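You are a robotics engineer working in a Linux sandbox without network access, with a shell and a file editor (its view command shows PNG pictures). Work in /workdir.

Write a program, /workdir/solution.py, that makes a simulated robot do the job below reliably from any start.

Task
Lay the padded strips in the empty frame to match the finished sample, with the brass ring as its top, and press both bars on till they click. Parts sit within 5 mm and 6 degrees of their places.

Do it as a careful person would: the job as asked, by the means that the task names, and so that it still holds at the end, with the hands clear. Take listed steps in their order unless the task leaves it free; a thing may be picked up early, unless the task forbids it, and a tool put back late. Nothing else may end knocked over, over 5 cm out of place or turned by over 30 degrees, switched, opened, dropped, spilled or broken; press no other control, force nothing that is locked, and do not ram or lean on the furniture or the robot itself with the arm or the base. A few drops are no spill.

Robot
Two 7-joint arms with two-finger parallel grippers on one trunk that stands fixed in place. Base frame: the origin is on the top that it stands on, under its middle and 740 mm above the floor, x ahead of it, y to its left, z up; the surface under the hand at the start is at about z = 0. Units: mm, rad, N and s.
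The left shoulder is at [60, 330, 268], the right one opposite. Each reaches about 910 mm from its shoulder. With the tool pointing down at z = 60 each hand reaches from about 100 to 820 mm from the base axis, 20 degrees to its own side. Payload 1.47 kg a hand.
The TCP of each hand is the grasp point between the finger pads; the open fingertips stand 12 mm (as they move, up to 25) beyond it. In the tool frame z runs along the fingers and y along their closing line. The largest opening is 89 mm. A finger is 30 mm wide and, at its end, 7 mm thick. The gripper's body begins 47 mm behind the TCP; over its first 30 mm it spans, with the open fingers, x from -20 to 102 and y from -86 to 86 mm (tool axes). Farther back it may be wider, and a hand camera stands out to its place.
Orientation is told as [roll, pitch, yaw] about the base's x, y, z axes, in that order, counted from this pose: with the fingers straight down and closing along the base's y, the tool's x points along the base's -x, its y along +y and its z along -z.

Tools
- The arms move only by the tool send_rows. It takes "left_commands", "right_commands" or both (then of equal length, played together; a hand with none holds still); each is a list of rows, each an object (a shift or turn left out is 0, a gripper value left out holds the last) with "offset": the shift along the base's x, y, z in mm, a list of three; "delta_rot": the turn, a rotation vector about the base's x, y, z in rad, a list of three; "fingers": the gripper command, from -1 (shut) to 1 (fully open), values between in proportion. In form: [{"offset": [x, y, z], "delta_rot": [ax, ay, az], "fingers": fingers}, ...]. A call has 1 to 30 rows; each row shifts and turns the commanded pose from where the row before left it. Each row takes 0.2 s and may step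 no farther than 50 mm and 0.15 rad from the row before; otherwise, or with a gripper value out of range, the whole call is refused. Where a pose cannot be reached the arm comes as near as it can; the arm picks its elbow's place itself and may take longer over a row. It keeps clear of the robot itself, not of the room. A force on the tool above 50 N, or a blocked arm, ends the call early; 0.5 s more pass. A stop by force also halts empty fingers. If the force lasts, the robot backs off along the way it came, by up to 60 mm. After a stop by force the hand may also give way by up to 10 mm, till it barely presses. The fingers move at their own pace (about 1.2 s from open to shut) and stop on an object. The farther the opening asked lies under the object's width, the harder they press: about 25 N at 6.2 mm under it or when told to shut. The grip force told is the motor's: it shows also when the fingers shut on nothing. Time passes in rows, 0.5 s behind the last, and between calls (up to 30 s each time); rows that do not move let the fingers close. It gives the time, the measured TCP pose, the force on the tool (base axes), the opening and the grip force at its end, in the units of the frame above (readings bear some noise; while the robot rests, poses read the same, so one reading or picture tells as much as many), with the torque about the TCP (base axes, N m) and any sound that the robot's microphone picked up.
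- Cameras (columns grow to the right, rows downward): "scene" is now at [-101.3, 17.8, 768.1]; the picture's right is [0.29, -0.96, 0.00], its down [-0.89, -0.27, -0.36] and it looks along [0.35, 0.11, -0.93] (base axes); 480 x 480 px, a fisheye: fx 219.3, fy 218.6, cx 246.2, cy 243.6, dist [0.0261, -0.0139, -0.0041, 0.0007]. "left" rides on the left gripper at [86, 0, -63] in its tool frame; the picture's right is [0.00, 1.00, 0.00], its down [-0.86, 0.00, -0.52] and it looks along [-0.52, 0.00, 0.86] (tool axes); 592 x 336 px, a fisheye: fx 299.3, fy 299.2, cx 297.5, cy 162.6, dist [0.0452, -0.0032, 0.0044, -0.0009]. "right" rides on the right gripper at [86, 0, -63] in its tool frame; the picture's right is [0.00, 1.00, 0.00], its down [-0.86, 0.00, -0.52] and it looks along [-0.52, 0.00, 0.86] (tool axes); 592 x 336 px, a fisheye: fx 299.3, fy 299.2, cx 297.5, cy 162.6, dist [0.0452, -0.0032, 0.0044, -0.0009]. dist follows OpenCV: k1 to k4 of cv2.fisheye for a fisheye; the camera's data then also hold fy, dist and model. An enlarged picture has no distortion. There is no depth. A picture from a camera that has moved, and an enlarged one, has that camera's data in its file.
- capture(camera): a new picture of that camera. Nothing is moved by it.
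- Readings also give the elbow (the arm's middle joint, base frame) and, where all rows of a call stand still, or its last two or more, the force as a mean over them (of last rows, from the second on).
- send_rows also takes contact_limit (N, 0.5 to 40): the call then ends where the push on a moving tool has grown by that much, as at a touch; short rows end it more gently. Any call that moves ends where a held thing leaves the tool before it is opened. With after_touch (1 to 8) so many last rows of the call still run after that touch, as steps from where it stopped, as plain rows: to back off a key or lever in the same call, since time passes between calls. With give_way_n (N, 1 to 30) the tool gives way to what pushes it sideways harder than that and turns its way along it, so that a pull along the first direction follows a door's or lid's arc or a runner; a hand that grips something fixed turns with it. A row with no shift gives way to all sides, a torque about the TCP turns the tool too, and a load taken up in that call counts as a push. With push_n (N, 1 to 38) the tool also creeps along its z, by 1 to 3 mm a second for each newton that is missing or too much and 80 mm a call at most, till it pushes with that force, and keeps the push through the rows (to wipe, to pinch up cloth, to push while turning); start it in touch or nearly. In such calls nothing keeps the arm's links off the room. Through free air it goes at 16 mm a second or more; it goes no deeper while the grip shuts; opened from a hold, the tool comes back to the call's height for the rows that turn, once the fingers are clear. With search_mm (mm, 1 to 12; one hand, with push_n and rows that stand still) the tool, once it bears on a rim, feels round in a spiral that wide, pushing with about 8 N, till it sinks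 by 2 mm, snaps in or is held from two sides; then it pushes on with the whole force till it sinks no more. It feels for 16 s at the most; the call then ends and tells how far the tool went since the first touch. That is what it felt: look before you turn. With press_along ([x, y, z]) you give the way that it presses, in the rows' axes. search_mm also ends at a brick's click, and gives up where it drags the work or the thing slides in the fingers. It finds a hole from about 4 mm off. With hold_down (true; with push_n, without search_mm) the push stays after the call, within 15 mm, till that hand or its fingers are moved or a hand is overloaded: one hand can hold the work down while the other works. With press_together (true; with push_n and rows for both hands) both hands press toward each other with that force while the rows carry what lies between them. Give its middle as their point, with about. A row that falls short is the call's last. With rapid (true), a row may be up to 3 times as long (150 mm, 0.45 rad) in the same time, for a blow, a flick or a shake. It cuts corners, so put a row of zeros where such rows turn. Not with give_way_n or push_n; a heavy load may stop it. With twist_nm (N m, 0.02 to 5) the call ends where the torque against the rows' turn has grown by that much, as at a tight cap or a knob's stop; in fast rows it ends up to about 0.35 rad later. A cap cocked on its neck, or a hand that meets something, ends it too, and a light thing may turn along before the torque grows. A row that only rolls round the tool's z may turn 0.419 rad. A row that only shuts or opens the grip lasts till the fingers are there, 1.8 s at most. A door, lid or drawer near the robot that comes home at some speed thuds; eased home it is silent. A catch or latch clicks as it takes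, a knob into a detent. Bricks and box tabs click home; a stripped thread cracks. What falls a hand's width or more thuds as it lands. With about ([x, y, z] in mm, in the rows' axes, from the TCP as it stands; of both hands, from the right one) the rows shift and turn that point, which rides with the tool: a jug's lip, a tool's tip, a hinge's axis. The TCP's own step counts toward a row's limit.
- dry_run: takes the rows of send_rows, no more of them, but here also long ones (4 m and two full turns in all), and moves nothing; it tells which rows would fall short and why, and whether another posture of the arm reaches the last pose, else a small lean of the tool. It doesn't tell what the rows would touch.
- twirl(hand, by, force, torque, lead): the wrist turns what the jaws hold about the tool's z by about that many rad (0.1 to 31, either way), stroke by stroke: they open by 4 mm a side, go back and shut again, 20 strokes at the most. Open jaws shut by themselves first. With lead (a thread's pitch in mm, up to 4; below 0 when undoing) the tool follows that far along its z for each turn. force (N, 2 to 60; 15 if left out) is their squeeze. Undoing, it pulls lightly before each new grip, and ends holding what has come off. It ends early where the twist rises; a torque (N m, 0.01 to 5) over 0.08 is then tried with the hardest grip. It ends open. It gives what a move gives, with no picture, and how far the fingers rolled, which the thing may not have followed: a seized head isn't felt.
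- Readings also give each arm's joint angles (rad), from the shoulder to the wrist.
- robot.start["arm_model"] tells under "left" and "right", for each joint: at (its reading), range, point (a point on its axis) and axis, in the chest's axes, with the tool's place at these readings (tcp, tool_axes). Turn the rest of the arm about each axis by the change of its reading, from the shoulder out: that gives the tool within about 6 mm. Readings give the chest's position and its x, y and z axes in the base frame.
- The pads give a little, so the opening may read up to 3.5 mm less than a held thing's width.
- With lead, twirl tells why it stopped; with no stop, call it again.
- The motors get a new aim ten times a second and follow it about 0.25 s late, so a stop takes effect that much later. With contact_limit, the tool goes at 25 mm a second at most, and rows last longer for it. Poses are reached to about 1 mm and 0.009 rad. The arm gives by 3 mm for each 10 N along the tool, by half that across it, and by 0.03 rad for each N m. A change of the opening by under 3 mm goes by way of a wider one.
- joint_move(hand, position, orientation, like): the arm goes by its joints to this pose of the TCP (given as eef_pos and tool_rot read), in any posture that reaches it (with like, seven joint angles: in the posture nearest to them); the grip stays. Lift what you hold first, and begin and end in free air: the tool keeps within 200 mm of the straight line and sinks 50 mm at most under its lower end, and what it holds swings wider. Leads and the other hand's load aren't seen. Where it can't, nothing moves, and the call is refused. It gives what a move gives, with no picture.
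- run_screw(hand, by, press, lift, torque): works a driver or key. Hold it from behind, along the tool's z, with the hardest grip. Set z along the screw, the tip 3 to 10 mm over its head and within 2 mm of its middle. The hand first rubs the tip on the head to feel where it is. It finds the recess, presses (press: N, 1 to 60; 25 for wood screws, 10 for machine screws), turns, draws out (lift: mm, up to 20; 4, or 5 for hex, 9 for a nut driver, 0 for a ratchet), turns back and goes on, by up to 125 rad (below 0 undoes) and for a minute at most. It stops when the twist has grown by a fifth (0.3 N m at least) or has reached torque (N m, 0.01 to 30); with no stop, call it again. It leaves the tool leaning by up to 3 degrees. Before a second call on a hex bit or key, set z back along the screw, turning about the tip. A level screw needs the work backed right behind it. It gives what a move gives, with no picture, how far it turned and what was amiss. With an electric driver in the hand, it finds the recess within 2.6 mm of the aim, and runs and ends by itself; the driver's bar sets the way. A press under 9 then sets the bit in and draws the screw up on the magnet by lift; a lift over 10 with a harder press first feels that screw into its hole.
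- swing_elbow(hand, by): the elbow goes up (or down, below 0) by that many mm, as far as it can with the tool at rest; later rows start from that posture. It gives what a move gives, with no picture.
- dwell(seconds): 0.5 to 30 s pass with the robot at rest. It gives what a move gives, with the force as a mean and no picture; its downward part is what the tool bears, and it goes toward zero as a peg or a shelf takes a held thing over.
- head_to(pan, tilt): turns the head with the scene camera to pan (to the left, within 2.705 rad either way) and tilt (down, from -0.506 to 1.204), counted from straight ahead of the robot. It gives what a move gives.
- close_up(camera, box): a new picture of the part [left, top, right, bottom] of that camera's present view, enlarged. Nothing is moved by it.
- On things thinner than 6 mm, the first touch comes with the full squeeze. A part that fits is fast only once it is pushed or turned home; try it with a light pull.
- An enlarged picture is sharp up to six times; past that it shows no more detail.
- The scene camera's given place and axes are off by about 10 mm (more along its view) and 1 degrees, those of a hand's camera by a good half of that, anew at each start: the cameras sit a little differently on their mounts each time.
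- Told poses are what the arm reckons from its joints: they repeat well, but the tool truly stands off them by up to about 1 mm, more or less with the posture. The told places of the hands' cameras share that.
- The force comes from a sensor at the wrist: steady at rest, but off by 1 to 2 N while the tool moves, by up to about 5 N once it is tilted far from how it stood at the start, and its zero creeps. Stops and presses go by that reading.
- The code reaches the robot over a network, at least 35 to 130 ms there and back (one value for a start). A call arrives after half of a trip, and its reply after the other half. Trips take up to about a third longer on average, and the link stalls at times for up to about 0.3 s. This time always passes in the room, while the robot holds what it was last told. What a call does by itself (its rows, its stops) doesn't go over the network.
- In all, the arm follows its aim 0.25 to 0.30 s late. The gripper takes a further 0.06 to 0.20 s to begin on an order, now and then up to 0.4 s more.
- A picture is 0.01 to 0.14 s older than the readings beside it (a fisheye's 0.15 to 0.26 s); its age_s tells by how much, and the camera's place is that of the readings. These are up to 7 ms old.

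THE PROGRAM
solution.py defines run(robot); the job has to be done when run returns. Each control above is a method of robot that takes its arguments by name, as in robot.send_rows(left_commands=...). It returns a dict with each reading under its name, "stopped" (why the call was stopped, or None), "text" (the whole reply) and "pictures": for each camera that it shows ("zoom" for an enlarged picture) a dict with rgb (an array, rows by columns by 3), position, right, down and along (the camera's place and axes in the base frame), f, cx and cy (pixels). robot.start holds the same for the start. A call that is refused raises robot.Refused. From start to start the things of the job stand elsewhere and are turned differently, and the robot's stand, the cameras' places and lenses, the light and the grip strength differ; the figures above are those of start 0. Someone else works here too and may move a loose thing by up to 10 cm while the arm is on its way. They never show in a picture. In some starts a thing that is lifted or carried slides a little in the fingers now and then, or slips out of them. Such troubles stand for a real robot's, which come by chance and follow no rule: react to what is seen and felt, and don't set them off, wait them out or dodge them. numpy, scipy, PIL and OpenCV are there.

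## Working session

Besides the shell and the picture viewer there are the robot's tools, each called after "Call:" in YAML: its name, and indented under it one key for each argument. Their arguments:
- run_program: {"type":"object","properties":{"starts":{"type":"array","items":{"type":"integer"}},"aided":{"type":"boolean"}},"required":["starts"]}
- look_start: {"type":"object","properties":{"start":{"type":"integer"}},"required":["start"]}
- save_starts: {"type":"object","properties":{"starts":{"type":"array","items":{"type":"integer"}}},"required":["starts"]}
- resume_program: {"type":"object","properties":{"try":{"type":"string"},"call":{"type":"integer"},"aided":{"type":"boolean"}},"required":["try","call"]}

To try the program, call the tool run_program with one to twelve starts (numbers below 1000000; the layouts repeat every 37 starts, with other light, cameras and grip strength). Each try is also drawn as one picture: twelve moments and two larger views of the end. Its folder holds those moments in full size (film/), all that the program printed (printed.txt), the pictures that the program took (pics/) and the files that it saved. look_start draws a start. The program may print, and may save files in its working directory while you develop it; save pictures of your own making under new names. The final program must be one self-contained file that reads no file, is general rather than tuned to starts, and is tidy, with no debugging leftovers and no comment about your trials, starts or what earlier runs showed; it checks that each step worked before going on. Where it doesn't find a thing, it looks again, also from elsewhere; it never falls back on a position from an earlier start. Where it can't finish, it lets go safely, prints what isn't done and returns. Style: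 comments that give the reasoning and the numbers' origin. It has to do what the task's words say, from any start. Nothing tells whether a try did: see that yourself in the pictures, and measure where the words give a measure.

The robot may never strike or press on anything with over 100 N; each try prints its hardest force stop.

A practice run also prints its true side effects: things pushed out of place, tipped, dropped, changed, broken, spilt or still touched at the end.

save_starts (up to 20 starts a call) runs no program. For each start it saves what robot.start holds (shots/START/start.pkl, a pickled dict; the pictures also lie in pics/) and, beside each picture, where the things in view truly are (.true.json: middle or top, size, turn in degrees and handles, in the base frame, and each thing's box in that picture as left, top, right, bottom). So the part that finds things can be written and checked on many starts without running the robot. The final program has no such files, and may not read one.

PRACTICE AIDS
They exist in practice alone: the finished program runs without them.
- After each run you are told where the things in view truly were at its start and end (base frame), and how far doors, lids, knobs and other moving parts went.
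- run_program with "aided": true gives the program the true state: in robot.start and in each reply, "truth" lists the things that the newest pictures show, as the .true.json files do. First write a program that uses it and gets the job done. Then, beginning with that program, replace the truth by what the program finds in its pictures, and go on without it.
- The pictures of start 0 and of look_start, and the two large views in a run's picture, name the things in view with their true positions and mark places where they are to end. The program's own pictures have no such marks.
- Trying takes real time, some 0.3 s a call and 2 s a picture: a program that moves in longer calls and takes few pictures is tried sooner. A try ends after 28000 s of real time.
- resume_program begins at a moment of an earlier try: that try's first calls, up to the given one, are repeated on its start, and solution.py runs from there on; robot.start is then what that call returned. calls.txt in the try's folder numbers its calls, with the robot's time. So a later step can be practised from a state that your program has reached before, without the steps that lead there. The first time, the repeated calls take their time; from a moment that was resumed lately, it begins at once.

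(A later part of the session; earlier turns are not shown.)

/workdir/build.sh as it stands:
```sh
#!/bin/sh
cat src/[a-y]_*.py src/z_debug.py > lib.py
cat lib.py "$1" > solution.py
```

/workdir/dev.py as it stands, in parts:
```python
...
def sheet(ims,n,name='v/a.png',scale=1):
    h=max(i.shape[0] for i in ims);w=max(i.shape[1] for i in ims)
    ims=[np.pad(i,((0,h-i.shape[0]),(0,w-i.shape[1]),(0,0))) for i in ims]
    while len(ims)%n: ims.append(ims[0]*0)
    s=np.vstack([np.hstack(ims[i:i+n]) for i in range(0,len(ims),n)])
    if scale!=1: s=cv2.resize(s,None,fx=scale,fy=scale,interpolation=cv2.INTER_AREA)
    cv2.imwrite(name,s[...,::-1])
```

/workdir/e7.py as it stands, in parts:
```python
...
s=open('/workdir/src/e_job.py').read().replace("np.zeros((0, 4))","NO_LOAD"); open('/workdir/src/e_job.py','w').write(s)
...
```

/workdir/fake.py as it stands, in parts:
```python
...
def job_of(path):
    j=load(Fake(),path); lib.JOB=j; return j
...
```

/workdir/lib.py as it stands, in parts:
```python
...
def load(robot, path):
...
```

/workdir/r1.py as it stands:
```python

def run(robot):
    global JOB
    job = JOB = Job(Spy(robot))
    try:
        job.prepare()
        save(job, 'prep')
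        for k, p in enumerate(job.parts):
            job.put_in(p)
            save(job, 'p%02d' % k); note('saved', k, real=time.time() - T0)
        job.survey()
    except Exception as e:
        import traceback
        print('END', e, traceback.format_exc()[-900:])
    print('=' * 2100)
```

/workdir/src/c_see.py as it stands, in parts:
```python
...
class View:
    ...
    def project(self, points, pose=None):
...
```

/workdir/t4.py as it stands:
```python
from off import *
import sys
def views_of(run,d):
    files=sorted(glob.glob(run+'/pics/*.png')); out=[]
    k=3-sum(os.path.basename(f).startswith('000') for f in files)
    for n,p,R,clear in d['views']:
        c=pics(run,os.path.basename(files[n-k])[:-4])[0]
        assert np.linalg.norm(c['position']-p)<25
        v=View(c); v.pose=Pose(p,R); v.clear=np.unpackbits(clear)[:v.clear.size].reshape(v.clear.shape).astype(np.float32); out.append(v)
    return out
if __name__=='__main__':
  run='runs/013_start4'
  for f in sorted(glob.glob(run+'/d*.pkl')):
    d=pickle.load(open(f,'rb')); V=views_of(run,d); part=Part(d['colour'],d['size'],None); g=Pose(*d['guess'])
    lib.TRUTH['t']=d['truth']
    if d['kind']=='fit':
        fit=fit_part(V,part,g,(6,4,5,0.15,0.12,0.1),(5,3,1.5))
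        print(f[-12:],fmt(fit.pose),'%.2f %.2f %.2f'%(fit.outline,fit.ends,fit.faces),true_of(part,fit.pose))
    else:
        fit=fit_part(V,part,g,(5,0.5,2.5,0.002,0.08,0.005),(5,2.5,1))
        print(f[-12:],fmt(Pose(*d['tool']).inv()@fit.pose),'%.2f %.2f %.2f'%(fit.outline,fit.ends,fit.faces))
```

```bash
cd /workdir && sed -n 400,763p src/e_job.py
```

```text
    def find(self, part):
        """Looks ever more widely until a hand's view shows the part; gives that view."""
        for _ in range(5):
            if part.pose is None:
                self.search(part)
            for wide in (False, True):
                try:
                    view = (self.look_at(part.pose.p) if wide
                            else self.side_view(self.best_grasp(part)))
                except Trouble as why:
                    print(why)
                    continue
                if self.locate(part, view):
                    return view
            part.mirages.append(part.pose.p)
            part.pose = None
            self.resurvey()
        raise Trouble(f"{part} isn't where it seemed to be")

    def measure(self, part):
        """Finds just how the part lies, from a view beside it and one from over the grasp."""
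        views = [self.find(part)]
        grasp = self.best_grasp(part)
        self.approach(grasp)
        views.append(grasp.arm.look())
        while True:
            spread = (6, 4, 5, 0.15, 0.12, 0.1)
            fit = levelled(views, part, fit_part(views, part, part.pose, spread, (5, 3, 1.5)))
            if fit.score < 0.75 or not upright(fit.pose) or part.not_up is not None:
                along = part.pose.R[:, 0] if abs(part.pose.R[2, 0]) < 0.7 else part.pose.R[:, 1]
                flat = Pose.flat(*fit.pose.p, np.arctan2(along[1], along[0]))
                fit = levelled(views, part, self.fit_lying(views, part, flat, spread,
                                                           reaches=(6, 4, 2.5, 1.5)))
            note("fit", part, fit.pose, o=fit.outline, e=np.array(fit.ends), f=fit.faces, truth=true_of(part, fit.pose))
            dump("fit", views, part, part.pose)
            if fit.score < 0.45:
                raise Trouble(f"the views of {part} don't agree")
            part.pose = fit.pose
            if len(views) > 2 or (upright(fit.pose) and min(fit.ends) > 0.5):
                break
            # A look from the other side shows a hidden end, and which side is the backing.
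            views.append(self.side_view(self.best_grasp(part), opposite=views[0]))
        if min(fit.ends) < 0.4:
            part.mirages.append(part.pose.p)
            raise Trouble(f"what was taken for {part} has another length")

    def take(self, part):
        """Grips the part and lifts it clear."""
        self.measure(part)
        grasp = self.best_grasp(part)
        arm = grasp.arm
        self.approach(grasp)
        if not arm.feel(grasp.tool):
            raise Trouble(f"a finger came down on something beside {part}")
        arm.settle(grasp.tool, 0.6)
        arm.grip(0)
        note("grip", arm.hand, arm.pose, want=grasp.tool.p, width=arm.opening, direct=grasp.direct)
        # The opening reads about 0.2 mm under the size, so it tells a strip's width from its height.
        gripped, part.not_up = arm.opening, None
        if abs(gripped + 0.2 - grasp.width) > (1.0 if grasp.width < 21 else 2.0):
            if HIGH - 1.2 < gripped < WIDE + 0.8:
                part.not_up = np.abs(part.pose.R[2]).argmax()
            arm.grip(grasp.width + 12)
            raise Trouble(f"the fingers shut to {gripped:.1f} mm on {part}")
        # The pads have put it midway between them.
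        held = arm.pose.inv() @ grasp.tool @ grasp.held
        grasp.held = Pose(held.p * (1, 0, 1), grasp.held.R)
        arm.load = load_of(part, grasp.held)
        self.holding = grasp
        lowest = (arm.pose(arm.load[:, :3])[:, 2] - arm.load[:, 3]).min()
        arm.move(arm.aim.shifted(Z * 12), arm.aim.shifted(Z * max(20, CLUTTER + 18 - lowest)), step=15)
        self.still_held(grasp, part)

    def approach(self, grasp):
        """To 45 mm short of the grasp, with 6 mm of room at each finger."""
        arm, above = grasp.arm, lifted(grasp.tool, 45)
        near = np.abs(arm.postures([above])[0][0] - arm.q).max() < 0.5
        if not near:
            arm.travel(above)
        arm.move(above, opening=grasp.width + 12)
        if abs(arm.opening - grasp.width - 12) > 2:
            arm.grip(grasp.width + 12)

    def let_go(self, part, pose):
        self.holding.arm.load, self.holding, part.pose = NO_LOAD, None, pose

    def still_held(self, grasp, part):
        if grasp.arm.opening < grasp.width - 5:
            raise Trouble(f"{part} slipped out of the fingers")

    def in_hand(self, grasp, part, view):
        """Measures how the held part sits: between the pads it can only slide and pitch."""
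        tool, best = grasp.arm.pose, (0, grasp.held)
        # Its edges can't be told against another part of its colour.
        view = copy.copy(view)
        view.clear = view.clear.copy()
        for other in self.parts:
            if other is not part and other.pose and kind(other) == kind(part):
                pose = self.frame @ other.slot if other.done else other.pose
                view.block_box(pose, -other.half - 3, other.half + 3)
        for along in sorted(np.arange(-198, 199, 9), key=abs):
            guess = grasp.held @ Pose(X * along)
            if abs(guess.p[0]) < part.half[0] + 10 and best[0] < 0.55:
                # Most often it sits as it was taken, so that is believed more readily.
                for belief, depth, pitch in ((1.0, 0.3, 0.004), (0.8, 2.5, 0.08)):
                    fit = fit_part([view], part, tool @ guess, (5, 0.5, depth, 0.002, pitch, 0.005),
                                   (5, 2.5, 1))
                    # The end under the camera tells the place well; the far one only roughly.
                    near, far = fit.ends[::1 if guess.R[0, 0] > 0 else -1]
                    sure = (fit.score * (near if near >= 0 else far / 2) * belief
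                            * (0.8 if along else 1))
                    best = max(best, (sure, tool.inv() @ fit.pose), key=lambda b: b[0])
        note("in hand", grasp.held, best[1], sure=best[0])
        dump("hand", [view], part, tool @ grasp.held, tool=tool)
        return best

    def set_down(self, grasp, part):
        """Puts the part on bare table where it can be taken better, tipping it toward upright."""
        arm, now = grasp.arm, grasp.arm.pose @ grasp.held
        up = np.abs(part.pose.R[2]).argmax()
        y = grasp.held.R[1].round()
        z = np.eye(3)[up] * np.sign(part.pose.R[2, up])
        level = np.array([np.cross(y, z), y, z])
        # Rolled about x, the face that looks along +y or -y comes up.
        way = 0 if upright(part.pose) else level[1, 2] or 1
        bare = self.chart.like["wood"] > 0.5
        bare = cv2.morphologyEx(bare.astype(np.uint8), cv2.MORPH_CLOSE, self.chart.disc(3)) > 0
        bare &= ~self.chart.within(self.frame, np.array([OUTER, RING + 15]), 10)
        bare &= self.chart.points[..., 0] > 60
        for other in self.parts:
            if other.pose and other is not part and not other.done:
                bare &= ~self.chart.within(Pose.flat(*other.pose.p, other.pose.yaw), other.half, 5)
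        for pose, low, high in self.furniture:
            bare &= box_distance(pose.inv()(self.chart.points), low, high) > 0
        room = cv2.distanceTransform(np.pad(bare, 1).astype(np.uint8), cv2.DIST_L2, 5)[1:-1, 1:-1]
        room *= Chart.CELL
        balls = np.vstack([hand_balls(grasp.width + 8), arm.load])
        places = self.chart.points[::12, ::12][room[::12, ::12] > 30] * (1, 1, 0)
        spots = []
        for yaw in np.arange(0, 2 * np.pi, np.pi / 8):
            rest = part.resting(0, 0, turn(Z, yaw) @ turn(X, way * TIPPED) @ level, 0)
            centres = (rest @ grasp.held.inv())(balls[:, :3])
            low = centres[:, 2] - balls[:, 3] < CLUTTER
            cells = (places[:, None] + centres[low] - self.chart.points[0, 0])[..., 1::-1] / Chart.CELL
            spare = (sample(room, cells) - balls[low, 3]).min(1)
            spots += [(np.linalg.norm(p - now.p) / 200 + np.linalg.norm(p - self.frame.p) / 100
                       - min(s, 40) / 15, rest.shifted(p), yaw)
                      for p, s in zip(places, spare) if s > 14]
        spots = sorted(spots, key=lambda s: s[0])[:900]
        tools = [s[1] @ grasp.held.inv() for s in spots]
        q, gaps = arm.feasible(tools + [t.shifted(Z * 60) for t in tools], grasp.width + 8)
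        gaps = gaps.reshape(2, -1).min(0)
        order = sorted(np.flatnonzero(gaps > 12), key=lambda i: spots[i][0] + np.abs(q[i] - arm.q).max())
        if not order:
            raise Trouble(f"there is no room to put {part} down")

        def outcome(i):
            rest, yaw = spots[i][1:]
            return part.resting(*rest.p[:2], turn(Z, yaw) @ turn(X, way * np.pi / 2) @ level, 0)

        def handy(i):
            try:
                return self.best_grasp(part, outcome(i)).direct
            except Trouble:
                return False

        placers = [a for a in self.arms if self.way_in(a, part, Pose(Z * 28, DOWN))]
        likely = [i for i in order if any(270 < np.hypot(*(spots[i][1].p - a.shoulder)[:2]) < 660
                                          for a in placers)]
        i = next((i for i in likely[:12] if handy(i)), order[0])
        tool = tools[i]
        note("set down", spots[i][1], tool, way=way)
        arm.travel(tool.shifted(Z * 60))
        self.still_held(grasp, part)
        arm.move(tool.shifted(Z * 28))
        arm.feel(tool.shifted(Z * -6), 2.0)
        note("down", arm.pose, want=tool.p, force=arm.force)
        peek(arm, part)
        if arm.pose.p[2] > tool.p[2] + 12:
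            self.chart.like["wood"][self.chart.within(Pose(spots[i][1].p), np.array([60, 60]))] = 0
            raise Trouble(f"something lies where {part} was to go")
        # It is let go while it bears on the table: falling even 1 mm would swing a tipped one
        # back over its edge. Then it leans on the lower finger, which is drawn out level.
        arm.grip(grasp.width + 5)
        self.let_go(part, outcome(i))
        peek(arm, part)
        out = lifted(arm.aim, 12)
        if way:
            out.p[2] = arm.aim.p[2] + 2
        arm.move(out, step=3)
        peek(arm, part)
        arm.move(lifted(out, 15), lifted(out, 15).shifted(Z * 50))

    # ------------------------------------------------------------------------ laying

    def over_frame(self, grasp, part):
        """Carries the part over the frame and measures both; gives the pose that lays it."""
        arm = grasp.arm
        for _ in range(3):
            way = self.way_in(arm, part, grasp.held)
            if way is None:
                break
            arm.travel(way[0])
            self.still_held(grasp, part)
            view = arm.look()
            # Pale cloth in the hand's shadow hardly shows against the felt. It, and any other
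            # part that shows poorly here, is looked at over the ground beside the frame.
            hover = arm.aim
            best = (0, None) if part.colour in CHECKS else self.in_hand(grasp, part, view)
            poses = [hover.shifted(hover.R @ by) for by in ((110, 0, 0), (0, 150, 0), (0, -150, 0), (70, 0, 0))]
            for pose, gap in zip(poses, arm.feasible(poses, arm.opening)[1]):
                if best[0] < 0.62 and gap > 5:
                    arm.move(pose)
                    best = max(best, self.in_hand(grasp, part, arm.look()), key=lambda b: b[0])
            if best[0] > 0.3:
                grasp.held, arm.load = best[1], load_of(part, best[1])
            # Held near its end, the hand's own small turns would swing the other end too far.
            if best[0] < 0.3 or abs(grasp.held.p[0]) > 0.7 * part.half[0] + 2:
                grasp.direct = False
                raise Trouble(f"{part} doesn't sit in the fingers as it was taken")
            view.block_box(hover @ grasp.held, -part.half - 2, part.half + 2)
            if self.check_frame(arm, view):
                note("frame", self.frame)
                return max(self.slot_tools(part, grasp.held), key=lambda t: t.R[:, 1] @ way[1].R[:, 1])
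        raise Trouble(f"the frame can't be found or reached with {part}")

    def lay_strip(self, grasp, part):
        arm = grasp.arm
        home = self.over_frame(grasp, part)
        reach = fingertip(grasp.width) + arm.tip_error
        tips = home([(x, s * (grasp.width / 2 + 3.5), reach) for x in (-15, 15) for s in (1, -1)])
        over_strips = any(box_distance((self.frame @ p.slot).inv()(tips), -p.half, p.half).min() < 2
                          for p in self.parts if p.done)
        # The tips must stay just over the strips that lie there, and the strip over the felt.
        rise = max(1.2, (TOP + 1.0 - tips[:, 2].min()) * over_strips)
        away = self.frame.R @ self.lay @ (-1, 1, 0)
        axis = self.frame.R @ part.slot.R[:, 0]
        along = axis * (axis @ away)
        across = away - along
        against_rail = (self.frame.R @ part.slot.p) @ across > INNER - WIDE
        note("lay", home, rise=rise, tight=against_rail)
        start = home.shifted(ASIDE * away)
        arm.move(start.shifted(Z * 60), start.shifted(Z * (HIGH + 8)))
        end = home.shifted(Z * rise - OVERRUN * away)
        if against_rail:
            # The gap is hardly wider than the strip. The rail is lower than the strips, so this
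            # one is first slid against them over it; then its leading end is dipped, to meet
            # the end rail while the other end still clears the one opposite.
            self.lower(arm, part, start.shifted(Z * max(rise, RAIL - FLOOR + 2.5)))
            level = home.shifted(ASIDE * along - OVERRUN * across + Z * max(rise, RAIL - FLOOR + 2.5))
            arm.move(level, step=2)
            arm.settle(level)
            note("level", arm.pose, want=level.p, force=arm.force)
            middle = Pose((self.frame @ part.slot).p)
            dip = Pose(R=turn(np.cross(along, Z), 4.0 / part.half[0]))
            end = (middle @ dip @ middle.inv() @ home).shifted(
                Z * max(rise + 0.7, RAIL - FLOOR - 0.5) - OVERRUN * away)
            self.lower(arm, part, end.shifted((ASIDE + OVERRUN) * along), arm.aim.p - arm.pose.p)
        else:
            self.lower(arm, part, start.shifted(Z * rise))
        arm.move(end, step=2)
        arm.settle(end)
        note("end", arm.pose, want=end.p, force=arm.force, turn=rotvec(end.R @ arm.pose.R.T))
        arm.grip(grasp.width + 7)
        self.let_go(part, self.frame @ part.slot)
        # A touch on its top tells whether it lies on the felt, and presses it down if need be.
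        touch = Pose(part.pose.p * (1, 1, 0) + Z * (TOP + fingertip(0) + arm.tip_error), self.overlooks(home)[0].R)
        arm.move(arm.aim.shifted(Z * (touch.p[2] + 16 - arm.aim.p[2])), lifted(touch, 16))
        arm.grip(0)
        arm.feel(lifted(touch, -4), 3.0)
        proud = arm.pose.p[2] - touch.p[2]
        note("touch", proud=proud, force=arm.force)
        arm.move(lifted(touch, 55), opening=32)
        if abs(proud) > 2:
            raise Trouble(f"{part} stands {proud:.1f} mm proud")
        part.done = True

    def fit_bar(self, grasp, part):
        arm = grasp.arm
        home = self.over_frame(grasp, part)
        above = home.shifted(Z * (PEG + 3))
        arm.move(home.shifted(Z * 50), above)
        arm.settle(above)
        note("above", arm.pose, want=above.p, force=arm.force, turn=rotvec(above.R @ arm.pose.R.T))
        arm.feel(arm.aim.shifted(Z * -(PEG + 4)), 5)
        note("on pegs", arm.pose, high=arm.pose.p[2] - home.p[2], force=arm.force)
        peek(arm, part)
        arm.grip(grasp.width + 10)
        self.let_go(part, self.frame @ part.slot)
        R = self.overlooks(home)[0].R
        arm.move(arm.aim.shifted(Z * 20))
        arm.grip(0)
        for s in (1, -1):
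            touch = Pose(part.pose((s * PEG_ALONG, 0, BAR[2] / 2 + fingertip(0) + arm.tip_error)), R)
            arm.move(lifted(touch, 20))
            for force in (3, 8, 8, 8):
                arm.feel(lifted(touch, -14), force)
                note("press", high=arm.pose.p[2] - touch.p[2], force=arm.force)
            arm.move(lifted(touch, 20))
        arm.move(lifted(touch, 55), opening=32)
        part.done = True

    def lower(self, arm, part, pose, lag=np.zeros(3)):
        free = arm.feel(pose.shifted(lag * (1, 1, 0)), 3.0)
        note("lower", arm.pose, want=pose.p, force=arm.force, free=free)
        if not free and arm.pose.p[2] > pose.p[2] + 1.5:
            raise Trouble(f"{part} met something {arm.pose.p[2] - pose.p[2]:.1f} mm too high")

    def recover(self, part):
        """After trouble: the hands go up out of the clutter, and a lost part is written off."""
        grasp = self.holding
        if grasp and grasp.arm.opening < grasp.width - 5:
            fell_at = grasp.arm.pose @ grasp.held
            self.let_go(part, Pose.flat(*fell_at.p[:2], 13, fell_at.yaw))
        for arm in self.arms:
            if arm.pose.p[2] < 95:
                arm.aim = arm.pose
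                arm.move(arm.aim.shifted(Z * (100 - arm.aim.p[2])), step=15, contact_limit=20)

    def put_in(self, part):
        """Brings one part to its place, turning it over or handing it on as needed."""
        troubles = 0
        for _ in range(16):
            try:
                if self.holding is None:
                    self.take(part)
                if not self.holding.direct:
                    self.set_down(self.holding, part)
                elif part.is_bar:
                    self.fit_bar(self.holding, part)
                else:
                    self.lay_strip(self.holding, part)
            except Trouble as why:
                print(f"{part}: {why}")
                troubles += 1
                if troubles > 2:
                    raise
                self.recover(part)
            if part.done:
                return

    def prepare(self):
        for arm in self.arms:
            arm.joint_move(PARKED)
        self.read_the_sample()
        self.survey()
        if not self.spot_frame(self.chart):
            raise Trouble("the frame can't be found")
        first = self.frame
        for arm in sorted(self.arms, key=lambda a: -np.linalg.norm(a.shoulder - self.frame.p)):
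            self.calibrate(arm)
            note("calibrated", arm.hand, self.frame, mount=arm.mount * (1, 1, 1, 100, 100, 100), tip=arm.tip_error)
        # The frame, now known well, shows how far the scene camera's told place is off,
        # provided that it still stands where that camera first saw it.
        self.survey()
        seen = self.chart.find_frame()
        if seen and np.linalg.norm(first.p - seen[0].p) < 6 and np.linalg.norm(self.frame.p - first.p) < 40:
            off = self.frame.p - seen[0].p
            self.scene_mount[:3] = off @ self.chart.views[0].told.R
            self.sample = self.sample.shifted(off)
        else:
            self.spot_frame(self.chart)
        self.resurvey()
```

```bash
cd /workdir && ./build.sh r1.py && python -c "import ast;ast.parse(open('solution.py').read())" && ls runs | tail -5
```

```text
016_start4
017_start0
017_start1
018_start0
018_start1
```

Call:
run_program:
  starts: [1,4]
  aided: true

```text
start 1: the program ran to its end; ended at 637 s after 494 calls; force stops 1, the hardest at 50 N; side effects: none; picture: runs/019_start1/film.png
truly, at the start (base frame, mm): patchwork frame middle [366.0, 230.0, 11.0], turned -90.0 degrees; long padded strip middle [245.0, 552.0, 17.0], turned -90.0 degrees; short padded strip middle [425.0, 422.0, 17.0], turned -163.0 degrees; short padded strip middle [293.0, 582.0, 17.0], turned -90.0 degrees; short padded strip middle [281.0, 398.0, 17.0], turned -47.0 degrees; long padded strip middle [343.0, 587.0, 17.0], turned -93.0 degrees; short padded strip middle [389.0, 663.0, 17.0], turned -77.0 degrees; short padded strip middle [138.0, 459.0, 9.0], turned 76.0 degrees; long padded strip middle [429.0, 503.0, 17.0], turned -105.0 degrees;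 short padded strip middle [611.0, 482.0, 9.0], turned 109.0 degrees; padded square middle [199.0, 245.0, 9.0], turned 116.0 degrees; short padded strip middle [245.0, -18.0, 17.0], turned -90.0 degrees; long padded strip middle [337.0, -44.0, 17.0], turned -176.0 degrees; long padded strip middle [144.0, 107.0, 9.0], turned 40.0 degrees; short padded strip middle [572.0, -21.0, 9.0], turned -174.0 degrees; long padded strip middle [113.0, -87.0, 9.0], turned 90.0 degrees
truly, at the end (base frame, mm): patchwork frame middle [366.0, 229.0, 11.0], turned -90.0 degrees; long padded strip middle [245.0, 552.0, 17.0], turned -90.0 degrees; short padded strip middle [351.0, 203.0, 15.0], turned -180.0 degrees; short padded strip middle [351.0, 162.0, 15.0], turned -180.0 degrees; short padded strip middle [340.0, 275.0, 15.0], turned -179.0 degrees; long padded strip middle [265.0, 219.0, 15.0], turned 90.0 degrees; short padded strip middle [340.0, 254.0, 15.0], turned 180.0 degrees; short padded strip middle [138.0, 459.0, 9.0], turned 76.0 degrees; long padded strip middle [305.0, 218.0, 15.0], turned -90.0 degrees; short padded strip middle [351.0, 143.0, 15.0], turned 0.0 degrees; padded square middle [351.0, 229.0, 15.0], turned 90.0 degrees; short padded strip middle [245.0, -18.0, 17.0], turned -90.0 degrees; long padded strip middle [325.0, 218.0, 15.0], turned -90.0 degrees; long padded strip middle [144.0, 107.0, 9.0], turned 40.0 degrees; short padded strip middle [350.0, 182.0, 15.0], turned -180.0 degrees; long padded strip middle [285.0, 219.0, 15.0], turned 90.0 degrees
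  job.put_in(p)
    ~~~~~~~~~~^^^
  File "solution.py", line 1779, in put_in
    self.take(part)
    ~~~~~~~~~^^^^^^
  File "solution.py", line 1502, in take
    self.measure(part)
    ~~~~~~~~~~~~^^^^^^
  File "solution.py", line 1498, in measure
    raise Trouble(f"what was taken for {part} has another length")
<run_path>.Trouble: what was taken for the blue piece of 132 mm has another length

=================================================================================================================================================================================================================================================================================================================================================================================================================================================================================================================================================================================================================================================================================================================================================================================================================================================================================================================================================================================================================================================================================================================================================================================================================================================================================================================================================================================================================================================================================================================================================================================================================================================================================================================================================================================================================================================================================================================================================================================================================================================================================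===================================================================================================

start 4: the program ran to its end; ended at 564 s after 436 calls; force stops 0; side effects: none; picture: runs/019_start4/film.png
truly, at the start (base frame, mm): patchwork frame middle [359.0, 237.0, 11.0], turned -92.0 degrees; long padded strip middle [245.0, 552.0, 17.0], turned -90.0 degrees; short padded strip middle [186.0, 610.0, 9.0], turned 127.0 degrees; short padded strip middle [193.0, 433.0, 9.0], turned -91.0 degrees; short padded strip middle [419.0, 574.0, 17.0], turned 66.0 degrees; long padded strip middle [341.0, 562.0, 17.0], turned -90.0 degrees; short padded strip middle [152.0, 247.0, 9.0], turned -172.0 degrees; short padded strip middle [655.0, 471.0, 9.0], turned 175.0 degrees; long padded strip middle [117.0, 575.0, 9.0], turned 64.0 degrees; short padded strip middle [540.0, 564.0, 15.0], turned 19.0 degrees; padded square middle [290.0, 555.0, 17.0], turned -65.0 degrees; short padded strip middle [152.0, -163.0, 9.0], turned 99.0 degrees; long padded strip middle [239.0, -268.0, 9.0], turned -42.0 degrees; long padded strip middle [326.0, 53.0, 17.0], turned -4.0 degrees; short padded strip middle [141.0, 92.0, 9.0], turned 6.0 degrees; long padded strip middle [540.0, -42.0, 10.0], turned 102.0 degrees
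truly, at the end (base frame, mm): patchwork frame middle [359.0, 237.0, 11.0], turned -92.0 degrees; long padded strip middle [245.0, 552.0, 17.0], turned -90.0 degrees; short padded strip middle [340.0, 210.0, 15.0], turned -2.0 degrees; short padded strip middle [341.0, 170.0, 15.0], turned 178.0 degrees; short padded strip middle [419.0, 574.0, 17.0], turned 66.0 degrees; long padded strip middle [257.0, 231.0, 15.0], turned 88.0 degrees; short padded strip middle [152.0, 247.0, 9.0], turned -172.0 degrees; short padded strip middle [655.0, 471.0, 9.0], turned 175.0 degrees; long padded strip middle [296.0, 228.0, 15.0], turned -92.0 degrees; short padded strip middle [340.0, 151.0, 15.0], turned -2.0 degrees; padded square middle [342.0, 236.0, 15.0], turned 179.0 degrees; short padded strip middle [152.0, -163.0, 9.0], turned 99.0 degrees; long padded strip middle [315.0, 227.0, 15.0], turned 88.0 degrees; long padded strip middle [326.0, 53.0, 17.0], turned -4.0 degrees; short padded strip middle [341.0, 190.0, 15.0], turned -2.0 degrees; long padded strip middle [276.0, 230.0, 15.0], turned 88.0 degrees
e of 52 mm Traceback (most recent call last):
  File "solution.py", line 1906, in run
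    job.put_in(p)
    ~~~~~~~~~~^^^
  File "solution.py", line 1779, in put_in
    self.take(part)
    ~~~~~~~~~^^^^^^
  File "solution.py", line 1507, in take
    raise Trouble(f"a finger came down on something beside {part}")
<run_path>.Trouble: a finger came down on something beside the green piece of 52 mm

=======================================================================================================================================================================================================================================================================================================================================================================================================================================================================================================================================================================================================================================================================================================================================================================================================================================================================================================================================================================================================================================================================================================================================================================================================================================================================================================================================================================================================================================================================================================================================================================================================================================================================================================================================================================================================================================================================================================================================================================================================================================================================================================================================================================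=============
```

```bash
cd /workdir && grep -v "^=====" runs/019_start1/printed.txt | tail -50 | cut -c1-230; echo ------; grep -n -i "force\|stopp" runs/019_start1/printed.txt | grep -v "force=" | cut -c1-300
```

```text
 545 #434     joint_move ['stops so far: 1, the hardest at 50 N']
 549 #437     joint_move ['stops so far: 1, the hardest at 50 N']
 552 #440     joint_move ['stops so far: 1, the hardest at 50 N']
 555 #441     joint_move ['stops so far: 1, the hardest at 50 N']
 557 #445     joint_move ['stops so far: 1, the hardest at 50 N']
 561 #446     joint_move ['stops so far: 1, the hardest at 50 N']
 565 #449     joint_move ['stops so far: 1, the hardest at 50 N']
 569 #452     joint_move ['stops so far: 1, the hardest at 50 N']
 572 #455     joint_move ['stops so far: 1, the hardest at 50 N']
 575 #456     joint_move ['stops so far: 1, the hardest at 50 N']
 578 #460     joint_move ['stops so far: 1, the hardest at 50 N']
 582 #461     joint_move ['stops so far: 1, the hardest at 50 N']
 586 #464     joint_move ['stops so far: 1, the hardest at 50 N']
 590 #467     joint_move ['stops so far: 1, the hardest at 50 N']
 594 #470     joint_move ['stops so far: 1, the hardest at 50 N']
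 597 #471     joint_move ['stops so far: 1, the hardest at 50 N']
 599 #472     joint_move ['stops so far: 1, the hardest at 50 N']
 601 #473     joint_move ['stops so far: 1, the hardest at 50 N']
 604 #474     joint_move ['stops so far: 1, the hardest at 50 N']
 606 #475     joint_move ['stops so far: 1, the hardest at 50 N']
 609 #478     joint_move ['stops so far: 1, the hardest at 50 N']
 612 #479     joint_move ['stops so far: 1, the hardest at 50 N']
 614 #480     joint_move ['stops so far: 1, the hardest at 50 N']
the blue piece of 132 mm: the blue piece of 132 mm is nowhere to be seen
 616 #481     joint_move ['stops so far: 1, the hardest at 50 N']
 621 #482     joint_move ['stops so far: 1, the hardest at 50 N']
 624 #483     joint_move ['stops so far: 1, the hardest at 50 N']
 626 #486     joint_move ['stops so far: 1, the hardest at 50 N']
 631 #488 locate the blue piece of 132 mm <144.1 484.7 8.7|0.193 0.009 1.339> blob=72.83 length=132.09 o=0.50 e=[0 -1] f=0.61
 631 #488 locate the blue piece of 132 mm <151.2 510.6 9.0|-1.709 -0.015 1.325> blob=72.83 length=136.36 o=0.40 e=[0 -1] f=0.62
 631 #488 locate the blue piece of 132 mm <138.9 455.3 13.7|1.594 0.079 1.381> blob=72.83 length=135.40 o=0.96 e=[1 -1] f=0.85
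 631 #489     send_rows ['stops so far: 1, the hardest at 50 N']
 634 #491 fit the blue piece of 132 mm <137.4 457.1 8.9|0.012 0.038 1.335> o=0.79 e=[1 -1] f=0.87 truth=[138.0, 459.0, 9.0],76.0,0
 634 #492     joint_move ['stops so far: 1, the hardest at 50 N']
 637 #494 fit the blue piece of 132 mm <138.3 458.6 9.1|-0.000 0.001 1.339> o=0.73 e=[1 -1] f=0.85 truth=[138.0, 459.0, 9.0],76.0,0
the blue piece of 132 mm: what was taken for the blue piece of 132 mm has another length
END what was taken for the blue piece of 132 mm has another length Traceback (most recent call last):
  File "solution.py", line 1906, in run
    job.put_in(p)
    ~~~~~~~~~~^^^
  File "solution.py", line 1779, in put_in
    self.take(part)
    ~~~~~~~~~^^^^^^
  File "solution.py", line 1502, in take
    self.measure(part)
    ~~~~~~~~~~~~^^^^^^
  File "solution.py", line 1498, in measure
    raise Trouble(f"what was taken for {part} has another length")
<run_path>.Trouble: what was taken for the blue piece of 132 mm has another length

------
1:  34 #29     send_rows ['stopped in row 4 (']
3:  66 #52     send_rows ['stops so far: 1, the hardest at 50 N', 'stopped in row 4 (left hand): the force on the tool passed its limit at 50 N (the readings are from after the stop); the commanded pose is now the mea']
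37: 110 #88     send_rows ['stops so far: 1, the hardest at 50 N', 'stopped in row 5 (']
70: 145 #116     send_rows ['stops so far: 1, the hardest at 50 N', 'stopped in row 5 (']
95: 174 #137     send_rows ['stops so far: 1, the hardest at 50 N', 'stopped in row 5 (']
122: 204 #161     send_rows ['stops so far: 1, the hardest at 50 N', 'stopped in row 5 (']
152: 238 #189     send_rows ['stops so far: 1, the hardest at 50 N', 'stopped in row 5 (']
181: 273 #216     send_rows ['stops so far: 1, the hardest at 50 N', 'stopped in row 5 (']
206: 300 #237     send_rows ['stops so far: 1, the hardest at 50 N', 'stopped in row 5 (']
235: 331 #262     send_rows ['stops so far: 1, the hardest at 50 N', 'stopped in row 5 (']
264: 365 #287     send_rows ['stops so far: 1, the hardest at 50 N', 'stopped in row 5 (']
296: 404 #315     send_rows ['stops so far: 1, the hardest at 50 N', 'stopped in row 5 (']
331: 441 #347     send_rows ['stops so far: 1, the hardest at 50 N', 'stopped in row 5 (']
348: 461 #362     send_rows ['stops so far: 1, the hardest at 50 N', 'stopped in row 7 (']
381: 495 #392     send_rows ['stops so far: 1, the hardest at 50 N', 'stopped in row 5 (']
410: 526 #417     send_rows ['stops so far: 1, the hardest at 50 N', 'stopped in row 5 (']
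```

```bash
cd /workdir && grep -v "^=====" runs/019_start4/printed.txt | tail -36 | cut -c1-230
```

```text
 497 #386 locate the red piece of 32 mm <286.2 554.6 15.2|0.020 0.018 0.426> blob=34.10 length=32.88 o=0.88 e=[1 1] f=1.00
 500 #389 fit the red piece of 32 mm <288.3 553.7 17.5|0.000 0.000 0.428> o=0.85 e=[1 1] f=0.99 truth=[290.0, 555.0, 17.0],-65.0,0
 505 #392 grip left <290.6 554.8 44.7|-0.003 -0.003 -2.714> want=[290.1 554.5 45] width=31.70 direct=True
 510 #396 in hand <-2.5 0.0 27.3|0.000 0.000 3.142> <-2.3 0.2 28.1|0.001 -0.003 -3.136> sure=0.93
 510 #396 frame <342.7 237.8 0.0|0.000 0.000 -1.602>
 510 #396 lay <342.8 235.4 43.1|-0.001 -0.003 1.545> rise=6.09 tight=False
 513 #398 lower <346.1 239.1 49.0|0.000 -0.005 1.545> want=[346.4 238.8 49.2] force=[0.2 -0.4 0.2] free=True
 516 #402 end <342.2 235.0 48.6|0.000 0.004 1.545> want=[342.4 235 49.2] force=[0 0 0.2] turn=[0.007 -0.001 0]
 520 #406     send_rows ['stopped in row 5 (']
 522 #406 touch proud=0.40 force=[-0.2 -0.2 1.3]
 523 #407 saved 8 real=725.79
 533 #413 locate the green piece of 52 mm <153.0 244.7 10.7|-0.035 0.004 -3.010> blob=16.73 length=50.16 o=0.91 e=[1 1] f=0.69
 536 #416 fit the green piece of 52 mm <151.7 245.3 8.7|-0.000 0.001 -3.003> o=0.86 e=[1 1] f=0.83 truth=[152.0, 247.0, 9.0],-172.0,0
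 539 #418     send_rows ["right hand out of reach, approached as far as the arm can: row 7 (row 7: the arm would meet the robot's body; short by 5.0 mm and 0.0 rad)"]
the green piece of 52 mm: a finger came down on something beside the green piece of 52 mm
 546 #422 locate the green piece of 52 mm <155.1 242.2 17.1|-1.580 0.238 -3.073> blob=16.80 length=53.08 o=0.78 e=[1 1] f=0.71
 546 #422 locate the green piece of 52 mm <153.1 244.6 10.5|-0.033 -0.001 -2.996> blob=16.80 length=49.84 o=0.92 e=[1 1] f=0.69
 549 #425 fit the green piece of 52 mm <151.6 245.2 8.7|-0.000 0.001 -2.998> o=0.87 e=[1 1] f=0.82 truth=[152.0, 247.0, 9.0],-172.0,0
 550 #427     send_rows ["right hand out of reach, approached as far as the arm can: row 8 (row 8: the arm would meet the robot's body; short by 4.0 mm and 0.0 rad)"]
the green piece of 52 mm: a finger came down on something beside the green piece of 52 mm
 557 #431 locate the green piece of 52 mm <154.4 243.7 13.4|-1.593 0.177 -3.043> blob=16.82 length=50.08 o=0.76 e=[1 1] f=0.69
 557 #431 locate the green piece of 52 mm <153.2 244.6 10.6|-0.025 0.009 -3.009> blob=16.82 length=50.04 o=0.93 e=[1 1] f=0.68
 560 #434 fit the green piece of 52 mm <151.6 245.4 8.7|-0.000 0.001 -3.001> o=0.87 e=[1 1] f=0.83 truth=[152.0, 247.0, 9.0],-172.0,0
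 562 #436     send_rows ["right hand out of reach, approached as far as the arm can: row 7 (row 7: the arm would meet the robot's body; short by 5.0 mm and 0.0 rad)"]
the green piece of 52 mm: a finger came down on something beside the green piece of 52 mm
END a finger came down on something beside the green piece of 52 mm Traceback (most recent call last):
  File "solution.py", line 1906, in run
    job.put_in(p)
    ~~~~~~~~~~^^^
  File "solution.py", line 1779, in put_in
    self.take(part)
    ~~~~~~~~~^^^^^^
  File "solution.py", line 1507, in take
    raise Trouble(f"a finger came down on something beside {part}")
<run_path>.Trouble: a finger came down on something beside the green piece of 52 mm
```

```bash
cd /workdir && sed -n 1,8p runs/019_start1/printed.txt | cut -c1-700; sed -n 48,56p runs/019_start1/calls.txt | cut -c1-400; echo; sed -n 410,432p runs/019_start1/printed.txt | grep -v "stops so far" | cut -c1-250;  grep -v "stops so far" runs/019_start1/printed.txt | grep -v "locate\| fit \| grip \|in hand\| frame <\| lay \|lower\| end \|touch\|saved" | cut -c1-250 | head -20
```

```text
  34 #29     send_rows ['stopped in row 4 (']
  37 #30 calibrated right <351.4 229.6 0.0|0.000 0.000 -1.560> mount=[-1.1 -3.6 -4.3 -1.1 1.2 -2.3] tip=-0.02
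  66 #52     send_rows ['stops so far: 1, the hardest at 50 N', 'stopped in row 4 (left hand): the force on the tool passed its limit at 50 N (the readings are from after the stop); the commanded pose is now the mea']
  68 #53     send_rows ['stops so far: 1, the hardest at 50 N']
  69 #53 calibrated left <351.1 229.9 0.0|0.000 0.000 -1.561> mount=[0.4 3.4 -7.2 -1.1 1.1 -1.7] tip=0.78
  69 #54     joint_move ['stops so far: 1, the hardest at 50 N']
  71 #55     joint_move ['stops so far: 1, the hardest at 50 N']
  73 #62     joint_move ['stops so far: 1, the hardest at 50 N']
48 62.6 s capture
49 64.1 s joint_move
50 65.7 s send_rows
51 66.5 s send_rows
52 68.0 s send_rows
53 69.2 s send_rows
54 71.1 s joint_move
55 73.4 s joint_move
56 73.6 s close_up

 527 #417 touch proud=-0.80 force=[-0.3 0.1 0.2]
 528 #418 saved 12 real=734.83
 538 #427 locate the blue piece of 132 mm <142.8 478.1 9.3|0.170 -0.005 1.331> blob=86.58 length=132.02 o=0.56 e=[0 -1] f=0.63
 538 #427 locate the blue piece of 132 mm <147.4 496.3 8.8|-1.709 -0.032 1.318> blob=86.58 length=137.29 o=0.72 e=[-1 -1] f=0.66
 538 #427 locate the blue piece of 132 mm <137.1 453.2 9.8|0.143 0.037 1.352> blob=86.58 length=134.45 o=0.87 e=[1 -1] f=0.86
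 541 #430 fit the blue piece of 132 mm <137.7 457.7 8.8|0.000 0.001 1.332> o=0.78 e=[1 -1] f=0.88 truth=[138.0, 459.0, 9.0],76.0,0
 545 #433 fit the blue piece of 132 mm <138.3 458.4 9.1|0.000 0.001 1.336> o=0.75 e=[1 -1] f=0.85 truth=[138.0, 459.0, 9.0],76.0,0
the blue piece of 132 mm: what was taken for the blue piece of 132 mm has another length
  34 #29     send_rows ['stopped in row 4 (']
  37 #30 calibrated right <351.4 229.6 0.0|0.000 0.000 -1.560> mount=[-1.1 -3.6 -4.3 -1.1 1.2 -2.3] tip=-0.02
  69 #53 calibrated left <351.1 229.9 0.0|0.000 0.000 -1.561> mount=[0.4 3.4 -7.2 -1.1 1.1 -1.7] tip=0.78
 457 #359 set down <560.0 450.0 9.0|0.000 0.000 1.571> <560.0 417.9 38.3|0.000 0.000 -1.571> way=0
 463 #362 down <560.4 418.2 38.7|-0.000 -0.002 -1.569> want=[560 417.9 38.3] force=[-0.2 -0.3 0.2]
 463 #363 peek <560.4 418.2 38.7|-0.000 -0.002 -1.569> 19.80 [-0.2 -0.3 0.2] [560.0, 451.0, 9.0],-90.0,0
 464 #365 peek <560.5 418.2 38.6|-0.000 -0.002 -1.569> 24.30 [0.1 0 -0.3] [560.0, 451.0, 9.0],-90.0,0
 466 #367 peek <560.6 418.1 50.4|-0.000 -0.002 -1.569> 24.30 [0 0 -0.9] [560.0, 451.0, 9.0],-90.0,0
the blue piece of 132 mm: what was taken for the blue piece of 132 mm has another length
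the blue piece of 132 mm: the blue piece of 132 mm is nowhere to be seen
the blue piece of 132 mm: what was taken for the blue piece of 132 mm has another length
END what was taken for the blue piece of 132 mm has another length Traceback (most recent call last):
  File "solution.py", line 1906, in run
    job.put_in(p)
    ~~~~~~~~~~^^^
  File "solution.py", line 1779, in put_in
    self.take(part)
    ~~~~~~~~~^^^^^^
  File "solution.py", line 1502, in take
    self.measure(part)
```

```bash
cd /workdir && ls runs/019_start1/pics | tail -8; ls runs/019_start4/pics | tail -4; cat t9.py | head -40; cat fake.py; cat t10.py
```

```text
533_left.json
533_left.png
537_left.json
537_left.png
540_left.json
540_left.png
543_left.json
543_left.png
478_right.json
478_right.png
482_right.json
482_right.png
from fake import *
import sys
base=pickle.load(open('runs/018_start1/prep.pkl','rb'))
for s in map(int,sys.argv[1:]) if sys.argv[1:] else range(37):
    j=job_of('runs/018_start1/prep.pkl'); parked(j)
    T=truth(s); F=[t for t in T if 'frame' in t['name']]
    if not F: print(s,'no frame'); continue
    F=F[0]; yaw=np.radians(F['yaw']); c=np.array(F['centre'])-turn(Z,yaw)@(0,15.5,0)
    dy=c[1]-j.frame.p[1]; j.frame=Pose.flat(c[0],c[1],0,yaw)
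    j.furniture[:]=[(p.shifted(Y*dy),a,b) for p,a,b in j.furniture]
    for p in j.parts: p.pose=None
    out=[]
    for t in T:
        if 'strip' in t['name'] or 'square' in t['name']:
            p=[p for p in j.parts if p.colour==colour_of(t) and abs(p.size[0]-t['size'][0])<3][0]
            p.pose=Pose(t['centre'],turn(Z,np.radians(t['yaw']))@turn(X,np.pi/2*(t['tilt']>60)))
        elif 'bar' in t['name']:
            p=[p for p in j.parts if p.is_bar and p.pose is None][0]; p.pose=Pose(t['centre'],turn(Z,np.radians(t['yaw'])))
    n=0
    for p in j.parts:
        if p.pose:
            try:
                g=j.best_grasp(p); n+=not g.direct
                lean=np.arccos(-g.tool.R[2,2])
                if lean>0.1: out.append('lean%.1f@%d,%d'%(lean,*p.pose.p[:2]))
            except Trouble: out.append('NONE %s%d@%d,%d,%d'%(p.colour,p.size[0],*p.pose.p[:2],np.degrees(p.pose.yaw)))
        p.pose=None
    noway=[str(p) for p in j.parts if not any(j.way_in(a,p,Pose((min(0,68-p.half[0]),0,28.6),DOWN)) for a in j.arms)]
    print(s,'frame',c[:2].round(),'indirect',n,out,noway,flush=True)
from off import *
class Fake:
    class Refused(Exception): pass
    def __init__(s): s.start={}
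def job_of(path):
    j=load(Fake(),path); lib.JOB=j; return j
def parked(j):
    for a in j.arms:
        j.readings[a.hand+'_joint angles']=PARKED.copy(); t=a.tool_at(PARKED)
        j.readings[a.hand+'_eef_pos']=t.p; j.readings[a.hand+'_tool_rot']=Rotation.from_matrix(t.R@DOWN).as_euler('xyz'); j.readings[a.hand+'_gripper_width']=34; a.aim=t
from t4 import *
ims=[]
for f in sys.argv[1:]:
    run=os.path.dirname(f); d=pickle.load(open(f,'rb')); V=views_of(run,d); part=Part(d['colour'],d['size'],None); g=Pose(*d['guess'])
    fit=fit_part(V,part,g,(5,0.5,0.3,0.002,0.004,0.005) if d['kind']=='hand' else (6,4,5,0.15,0.12,0.1),(5,2.5,1))
    print(fmt(fit.pose),fit.outline,fit.faces,fit.ends)
    for v in V: ims+= [draw(v,part,fit.pose),draw(v,part,fit.pose,True)]
sheet(ims,6)
```

```bash
cd /workdir && cat t4.py | head -40; cat off.py; ls runs/019_start1/*.pkl | tail -8; python t10.py runs/019_start1/d433_fit.pkl
```

```text
from off import *
import sys
def views_of(run,d):
    files=sorted(glob.glob(run+'/pics/*.png')); out=[]
    k=3-sum(os.path.basename(f).startswith('000') for f in files)
    for n,p,R,clear in d['views']:
        c=pics(run,os.path.basename(files[n-k])[:-4])[0]
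        assert np.linalg.norm(c['position']-p)<25
        v=View(c); v.pose=Pose(p,R); v.clear=np.unpackbits(clear)[:v.clear.size].reshape(v.clear.shape).astype(np.float32); out.append(v)
    return out
if __name__=='__main__':
  run='runs/013_start4'
  for f in sorted(glob.glob(run+'/d*.pkl')):
    d=pickle.load(open(f,'rb')); V=views_of(run,d); part=Part(d['colour'],d['size'],None); g=Pose(*d['guess'])
    lib.TRUTH['t']=d['truth']
    if d['kind']=='fit':
        fit=fit_part(V,part,g,(6,4,5,0.15,0.12,0.1),(5,3,1.5))
        print(f[-12:],fmt(fit.pose),'%.2f %.2f %.2f'%(fit.outline,fit.ends,fit.faces),true_of(part,fit.pose))
    else:
        fit=fit_part(V,part,g,(5,0.5,2.5,0.002,0.08,0.005),(5,2.5,1))
        print(f[-12:],fmt(Pose(*d['tool']).inv()@fit.pose),'%.2f %.2f %.2f'%(fit.outline,fit.ends,fit.faces))
from lib import *
from dev import *
import lib
CAM=Pose((86,0,-63),np.array([[0,1,0],[-0.857,0,-0.515],[-0.515,0,0.857]]).T)
def hv(run,n,w,st=None):
    st=st or pickle.load(open(f'{run}/prep.pkl','rb'))
    p=pics(run,'%03d_*'%n)[0]; h=0 if 'left' in p['file'] else 1
    v=View(p,st['arms'][h][0]); tool=v.told@CAM.inv(); y,tip=w/2,fingertip(w)
    for s, (x, thick, back) in itertools.product((1, -1), ((16, 9, -1), (16, 19, 16),(18, 30, 36), (20, 45, 52))):
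        v.block_box(tool, (-x, s * (y - 0.5), -45), (x, s * (y + thick), tip - back))
    v.tool=tool
    return v
def draw(v,part,pose,like=False,size=400):
    P,A,I,O=silhouette(part,pose.inv()(v.pose.p)); L=own_colours(v,part,pose)
    m=Edges(v,L,pose,P,A,I,max(2,1.5*v.pixels_per_mm(pose.p)))
    im=v.rgb.astype(np.uint8) if not like else np.dstack([L*255]*3).astype(np.uint8)
    uv=v.project(pose(O)); lo=np.maximum(uv.min(0)-20,0).astype(int); hi=np.minimum(uv.max(0)+20,im.shape[1::-1]).astype(int)
    if (hi-lo).min()<5: return np.zeros((10,10,3),np.uint8)
    k=size/(hi-lo).max(); im=cv2.resize(im[lo[1]:hi[1],lo[0]:hi[0]],None,fx=k,fy=k,interpolation=cv2.INTER_CUBIC)
    f=lambda u:tuple(((u-lo+0.5)*k).astype(int).tolist())
    for u in v.project(pose(P)): cv2.circle(im,f(u),1,(255,0,0),-1)
    for u in m.found: cv2.circle(im,f(u),1,(0,255,0),-1)
    return im
runs/019_start1/p06.pkl
runs/019_start1/p07.pkl
runs/019_start1/p08.pkl
runs/019_start1/p09.pkl
runs/019_start1/p10.pkl
runs/019_start1/p11.pkl
runs/019_start1/p12.pkl
runs/019_start1/prep.pkl
<138.3 458.3 9.6|0.016 0.015 1.335> 0.7662537853749106 0.8611488175700129 [np.float64(1.0), -1]
```

```bash
cd /workdir && grep -n "def sheet" -A12 dev.py; cat > t11.py <<'E'
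from t4 import *
ims=[]
for f in sys.argv[1:]:
    run=os.path.dirname(f); d=pickle.load(open(f,'rb')); V=views_of(run,d)
    for v in V:
        im=v.rgb.copy(); im[v.clear==0]=im[v.clear==0]*0.7+(70,0,0); ims.append(im.clip(0,255).astype(np.uint8))
sheet(ims,2)
E
python t11.py runs/019_start1/d433_fit.pkl; ls -t *.png | head -2
```

```text
21:def sheet(ims,n,name='v/a.png',scale=1):
22-    h=max(i.shape[0] for i in ims);w=max(i.shape[1] for i in ims)
23-    ims=[np.pad(i,((0,h-i.shape[0]),(0,w-i.shape[1]),(0,0))) for i in ims]
24-    while len(ims)%n: ims.append(ims[0]*0)
25-    s=np.vstack([np.hstack(ims[i:i+n]) for i in range(0,len(ims),n)])
26-    if scale!=1: s=cv2.resize(s,None,fx=scale,fy=scale,interpolation=cv2.INTER_AREA)
27-    cv2.imwrite(name,s[...,::-1])ls: cannot access '*.png': No such file or directory
```

View /workdir/v/a.png

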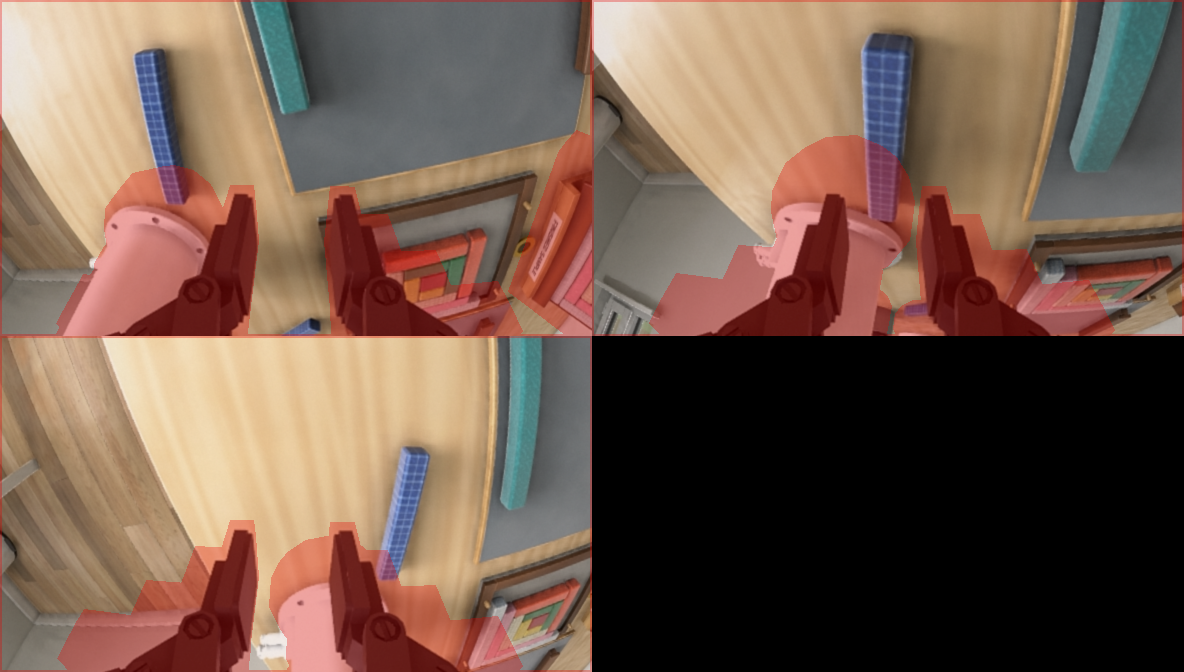

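```bash
cd /workdir && cat > t12.py <<'E'
from t4 import *
from fake import *
f='runs/019_start1/d433_fit.pkl'
run=os.path.dirname(f); d=pickle.load(open(f,'rb')); V=views_of(run,d)
j=job_of(run+'/prep.pkl'); s=j.arms[0].shoulder; print(s)
ims=[]
for v in V:
    im=cv2.resize(v.rgb.astype(np.uint8),None,fx=3,fy=3,interpolation=cv2.INTER_CUBIC)
    a=np.linspace(0,2*np.pi,90)
    for r,z,c in ((60,0,(255,0,0)),(60,10,(0,160,0)),(46,60,(0,0,255))):
        for u in v.project(np.stack([s[0]+r*np.cos(a),s[1]+r*np.sin(a),z+0*a],1)): cv2.circle(im,tuple(((u+.5)*3).astype(int).tolist()),1,c,-1)
    c=(v.project(s*(1,1,0))*3).astype(int); ims.append(im[max(0,c[1]-220):c[1]+200,max(0,c[0]-240):c[0]+240])
sheet(ims,3)
E
python t12.py; grep -n "^41[6-8] " -A0 runs/019_start4/calls.txt; ls runs/019_start4/*.pkl | tail -3; ls runs/019_start4
```

```text
[ 59.9 330.1 268. ]
416:416 538.6 s send_rows
417:417 540.6 s send_rows
418:418 543.3 s send_rows
runs/019_start4/p07.pkl
runs/019_start4/p08.pkl
runs/019_start4/prep.pkl
calls.txt
d070_fit.pkl
d093_fit.pkl
d107_hand.pkl
d125_fit.pkl
d135_hand.pkl
d152_fit.pkl
d155_fit.pkl
d179_fit.pkl
d188_hand.pkl
d209_fit.pkl
d228_fit.pkl
d253_fit.pkl
d262_hand.pkl
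d289_fit.pkl
d299_hand.pkl
d316_fit.pkl
d326_hand.pkl
d340_fit.pkl
d347_hand.pkl
d364_fit.pkl
d372_hand.pkl
d389_fit.pkl
d396_hand.pkl
d416_fit.pkl
d425_fit.pkl
d434_fit.pkl
film
film.png
p00.pkl
p01.pkl
p02.pkl
p03.pkl
p04.pkl
p05.pkl
p06.pkl
p07.pkl
p08.pkl
pics
prep.pkl
printed.txt
solution.py
```

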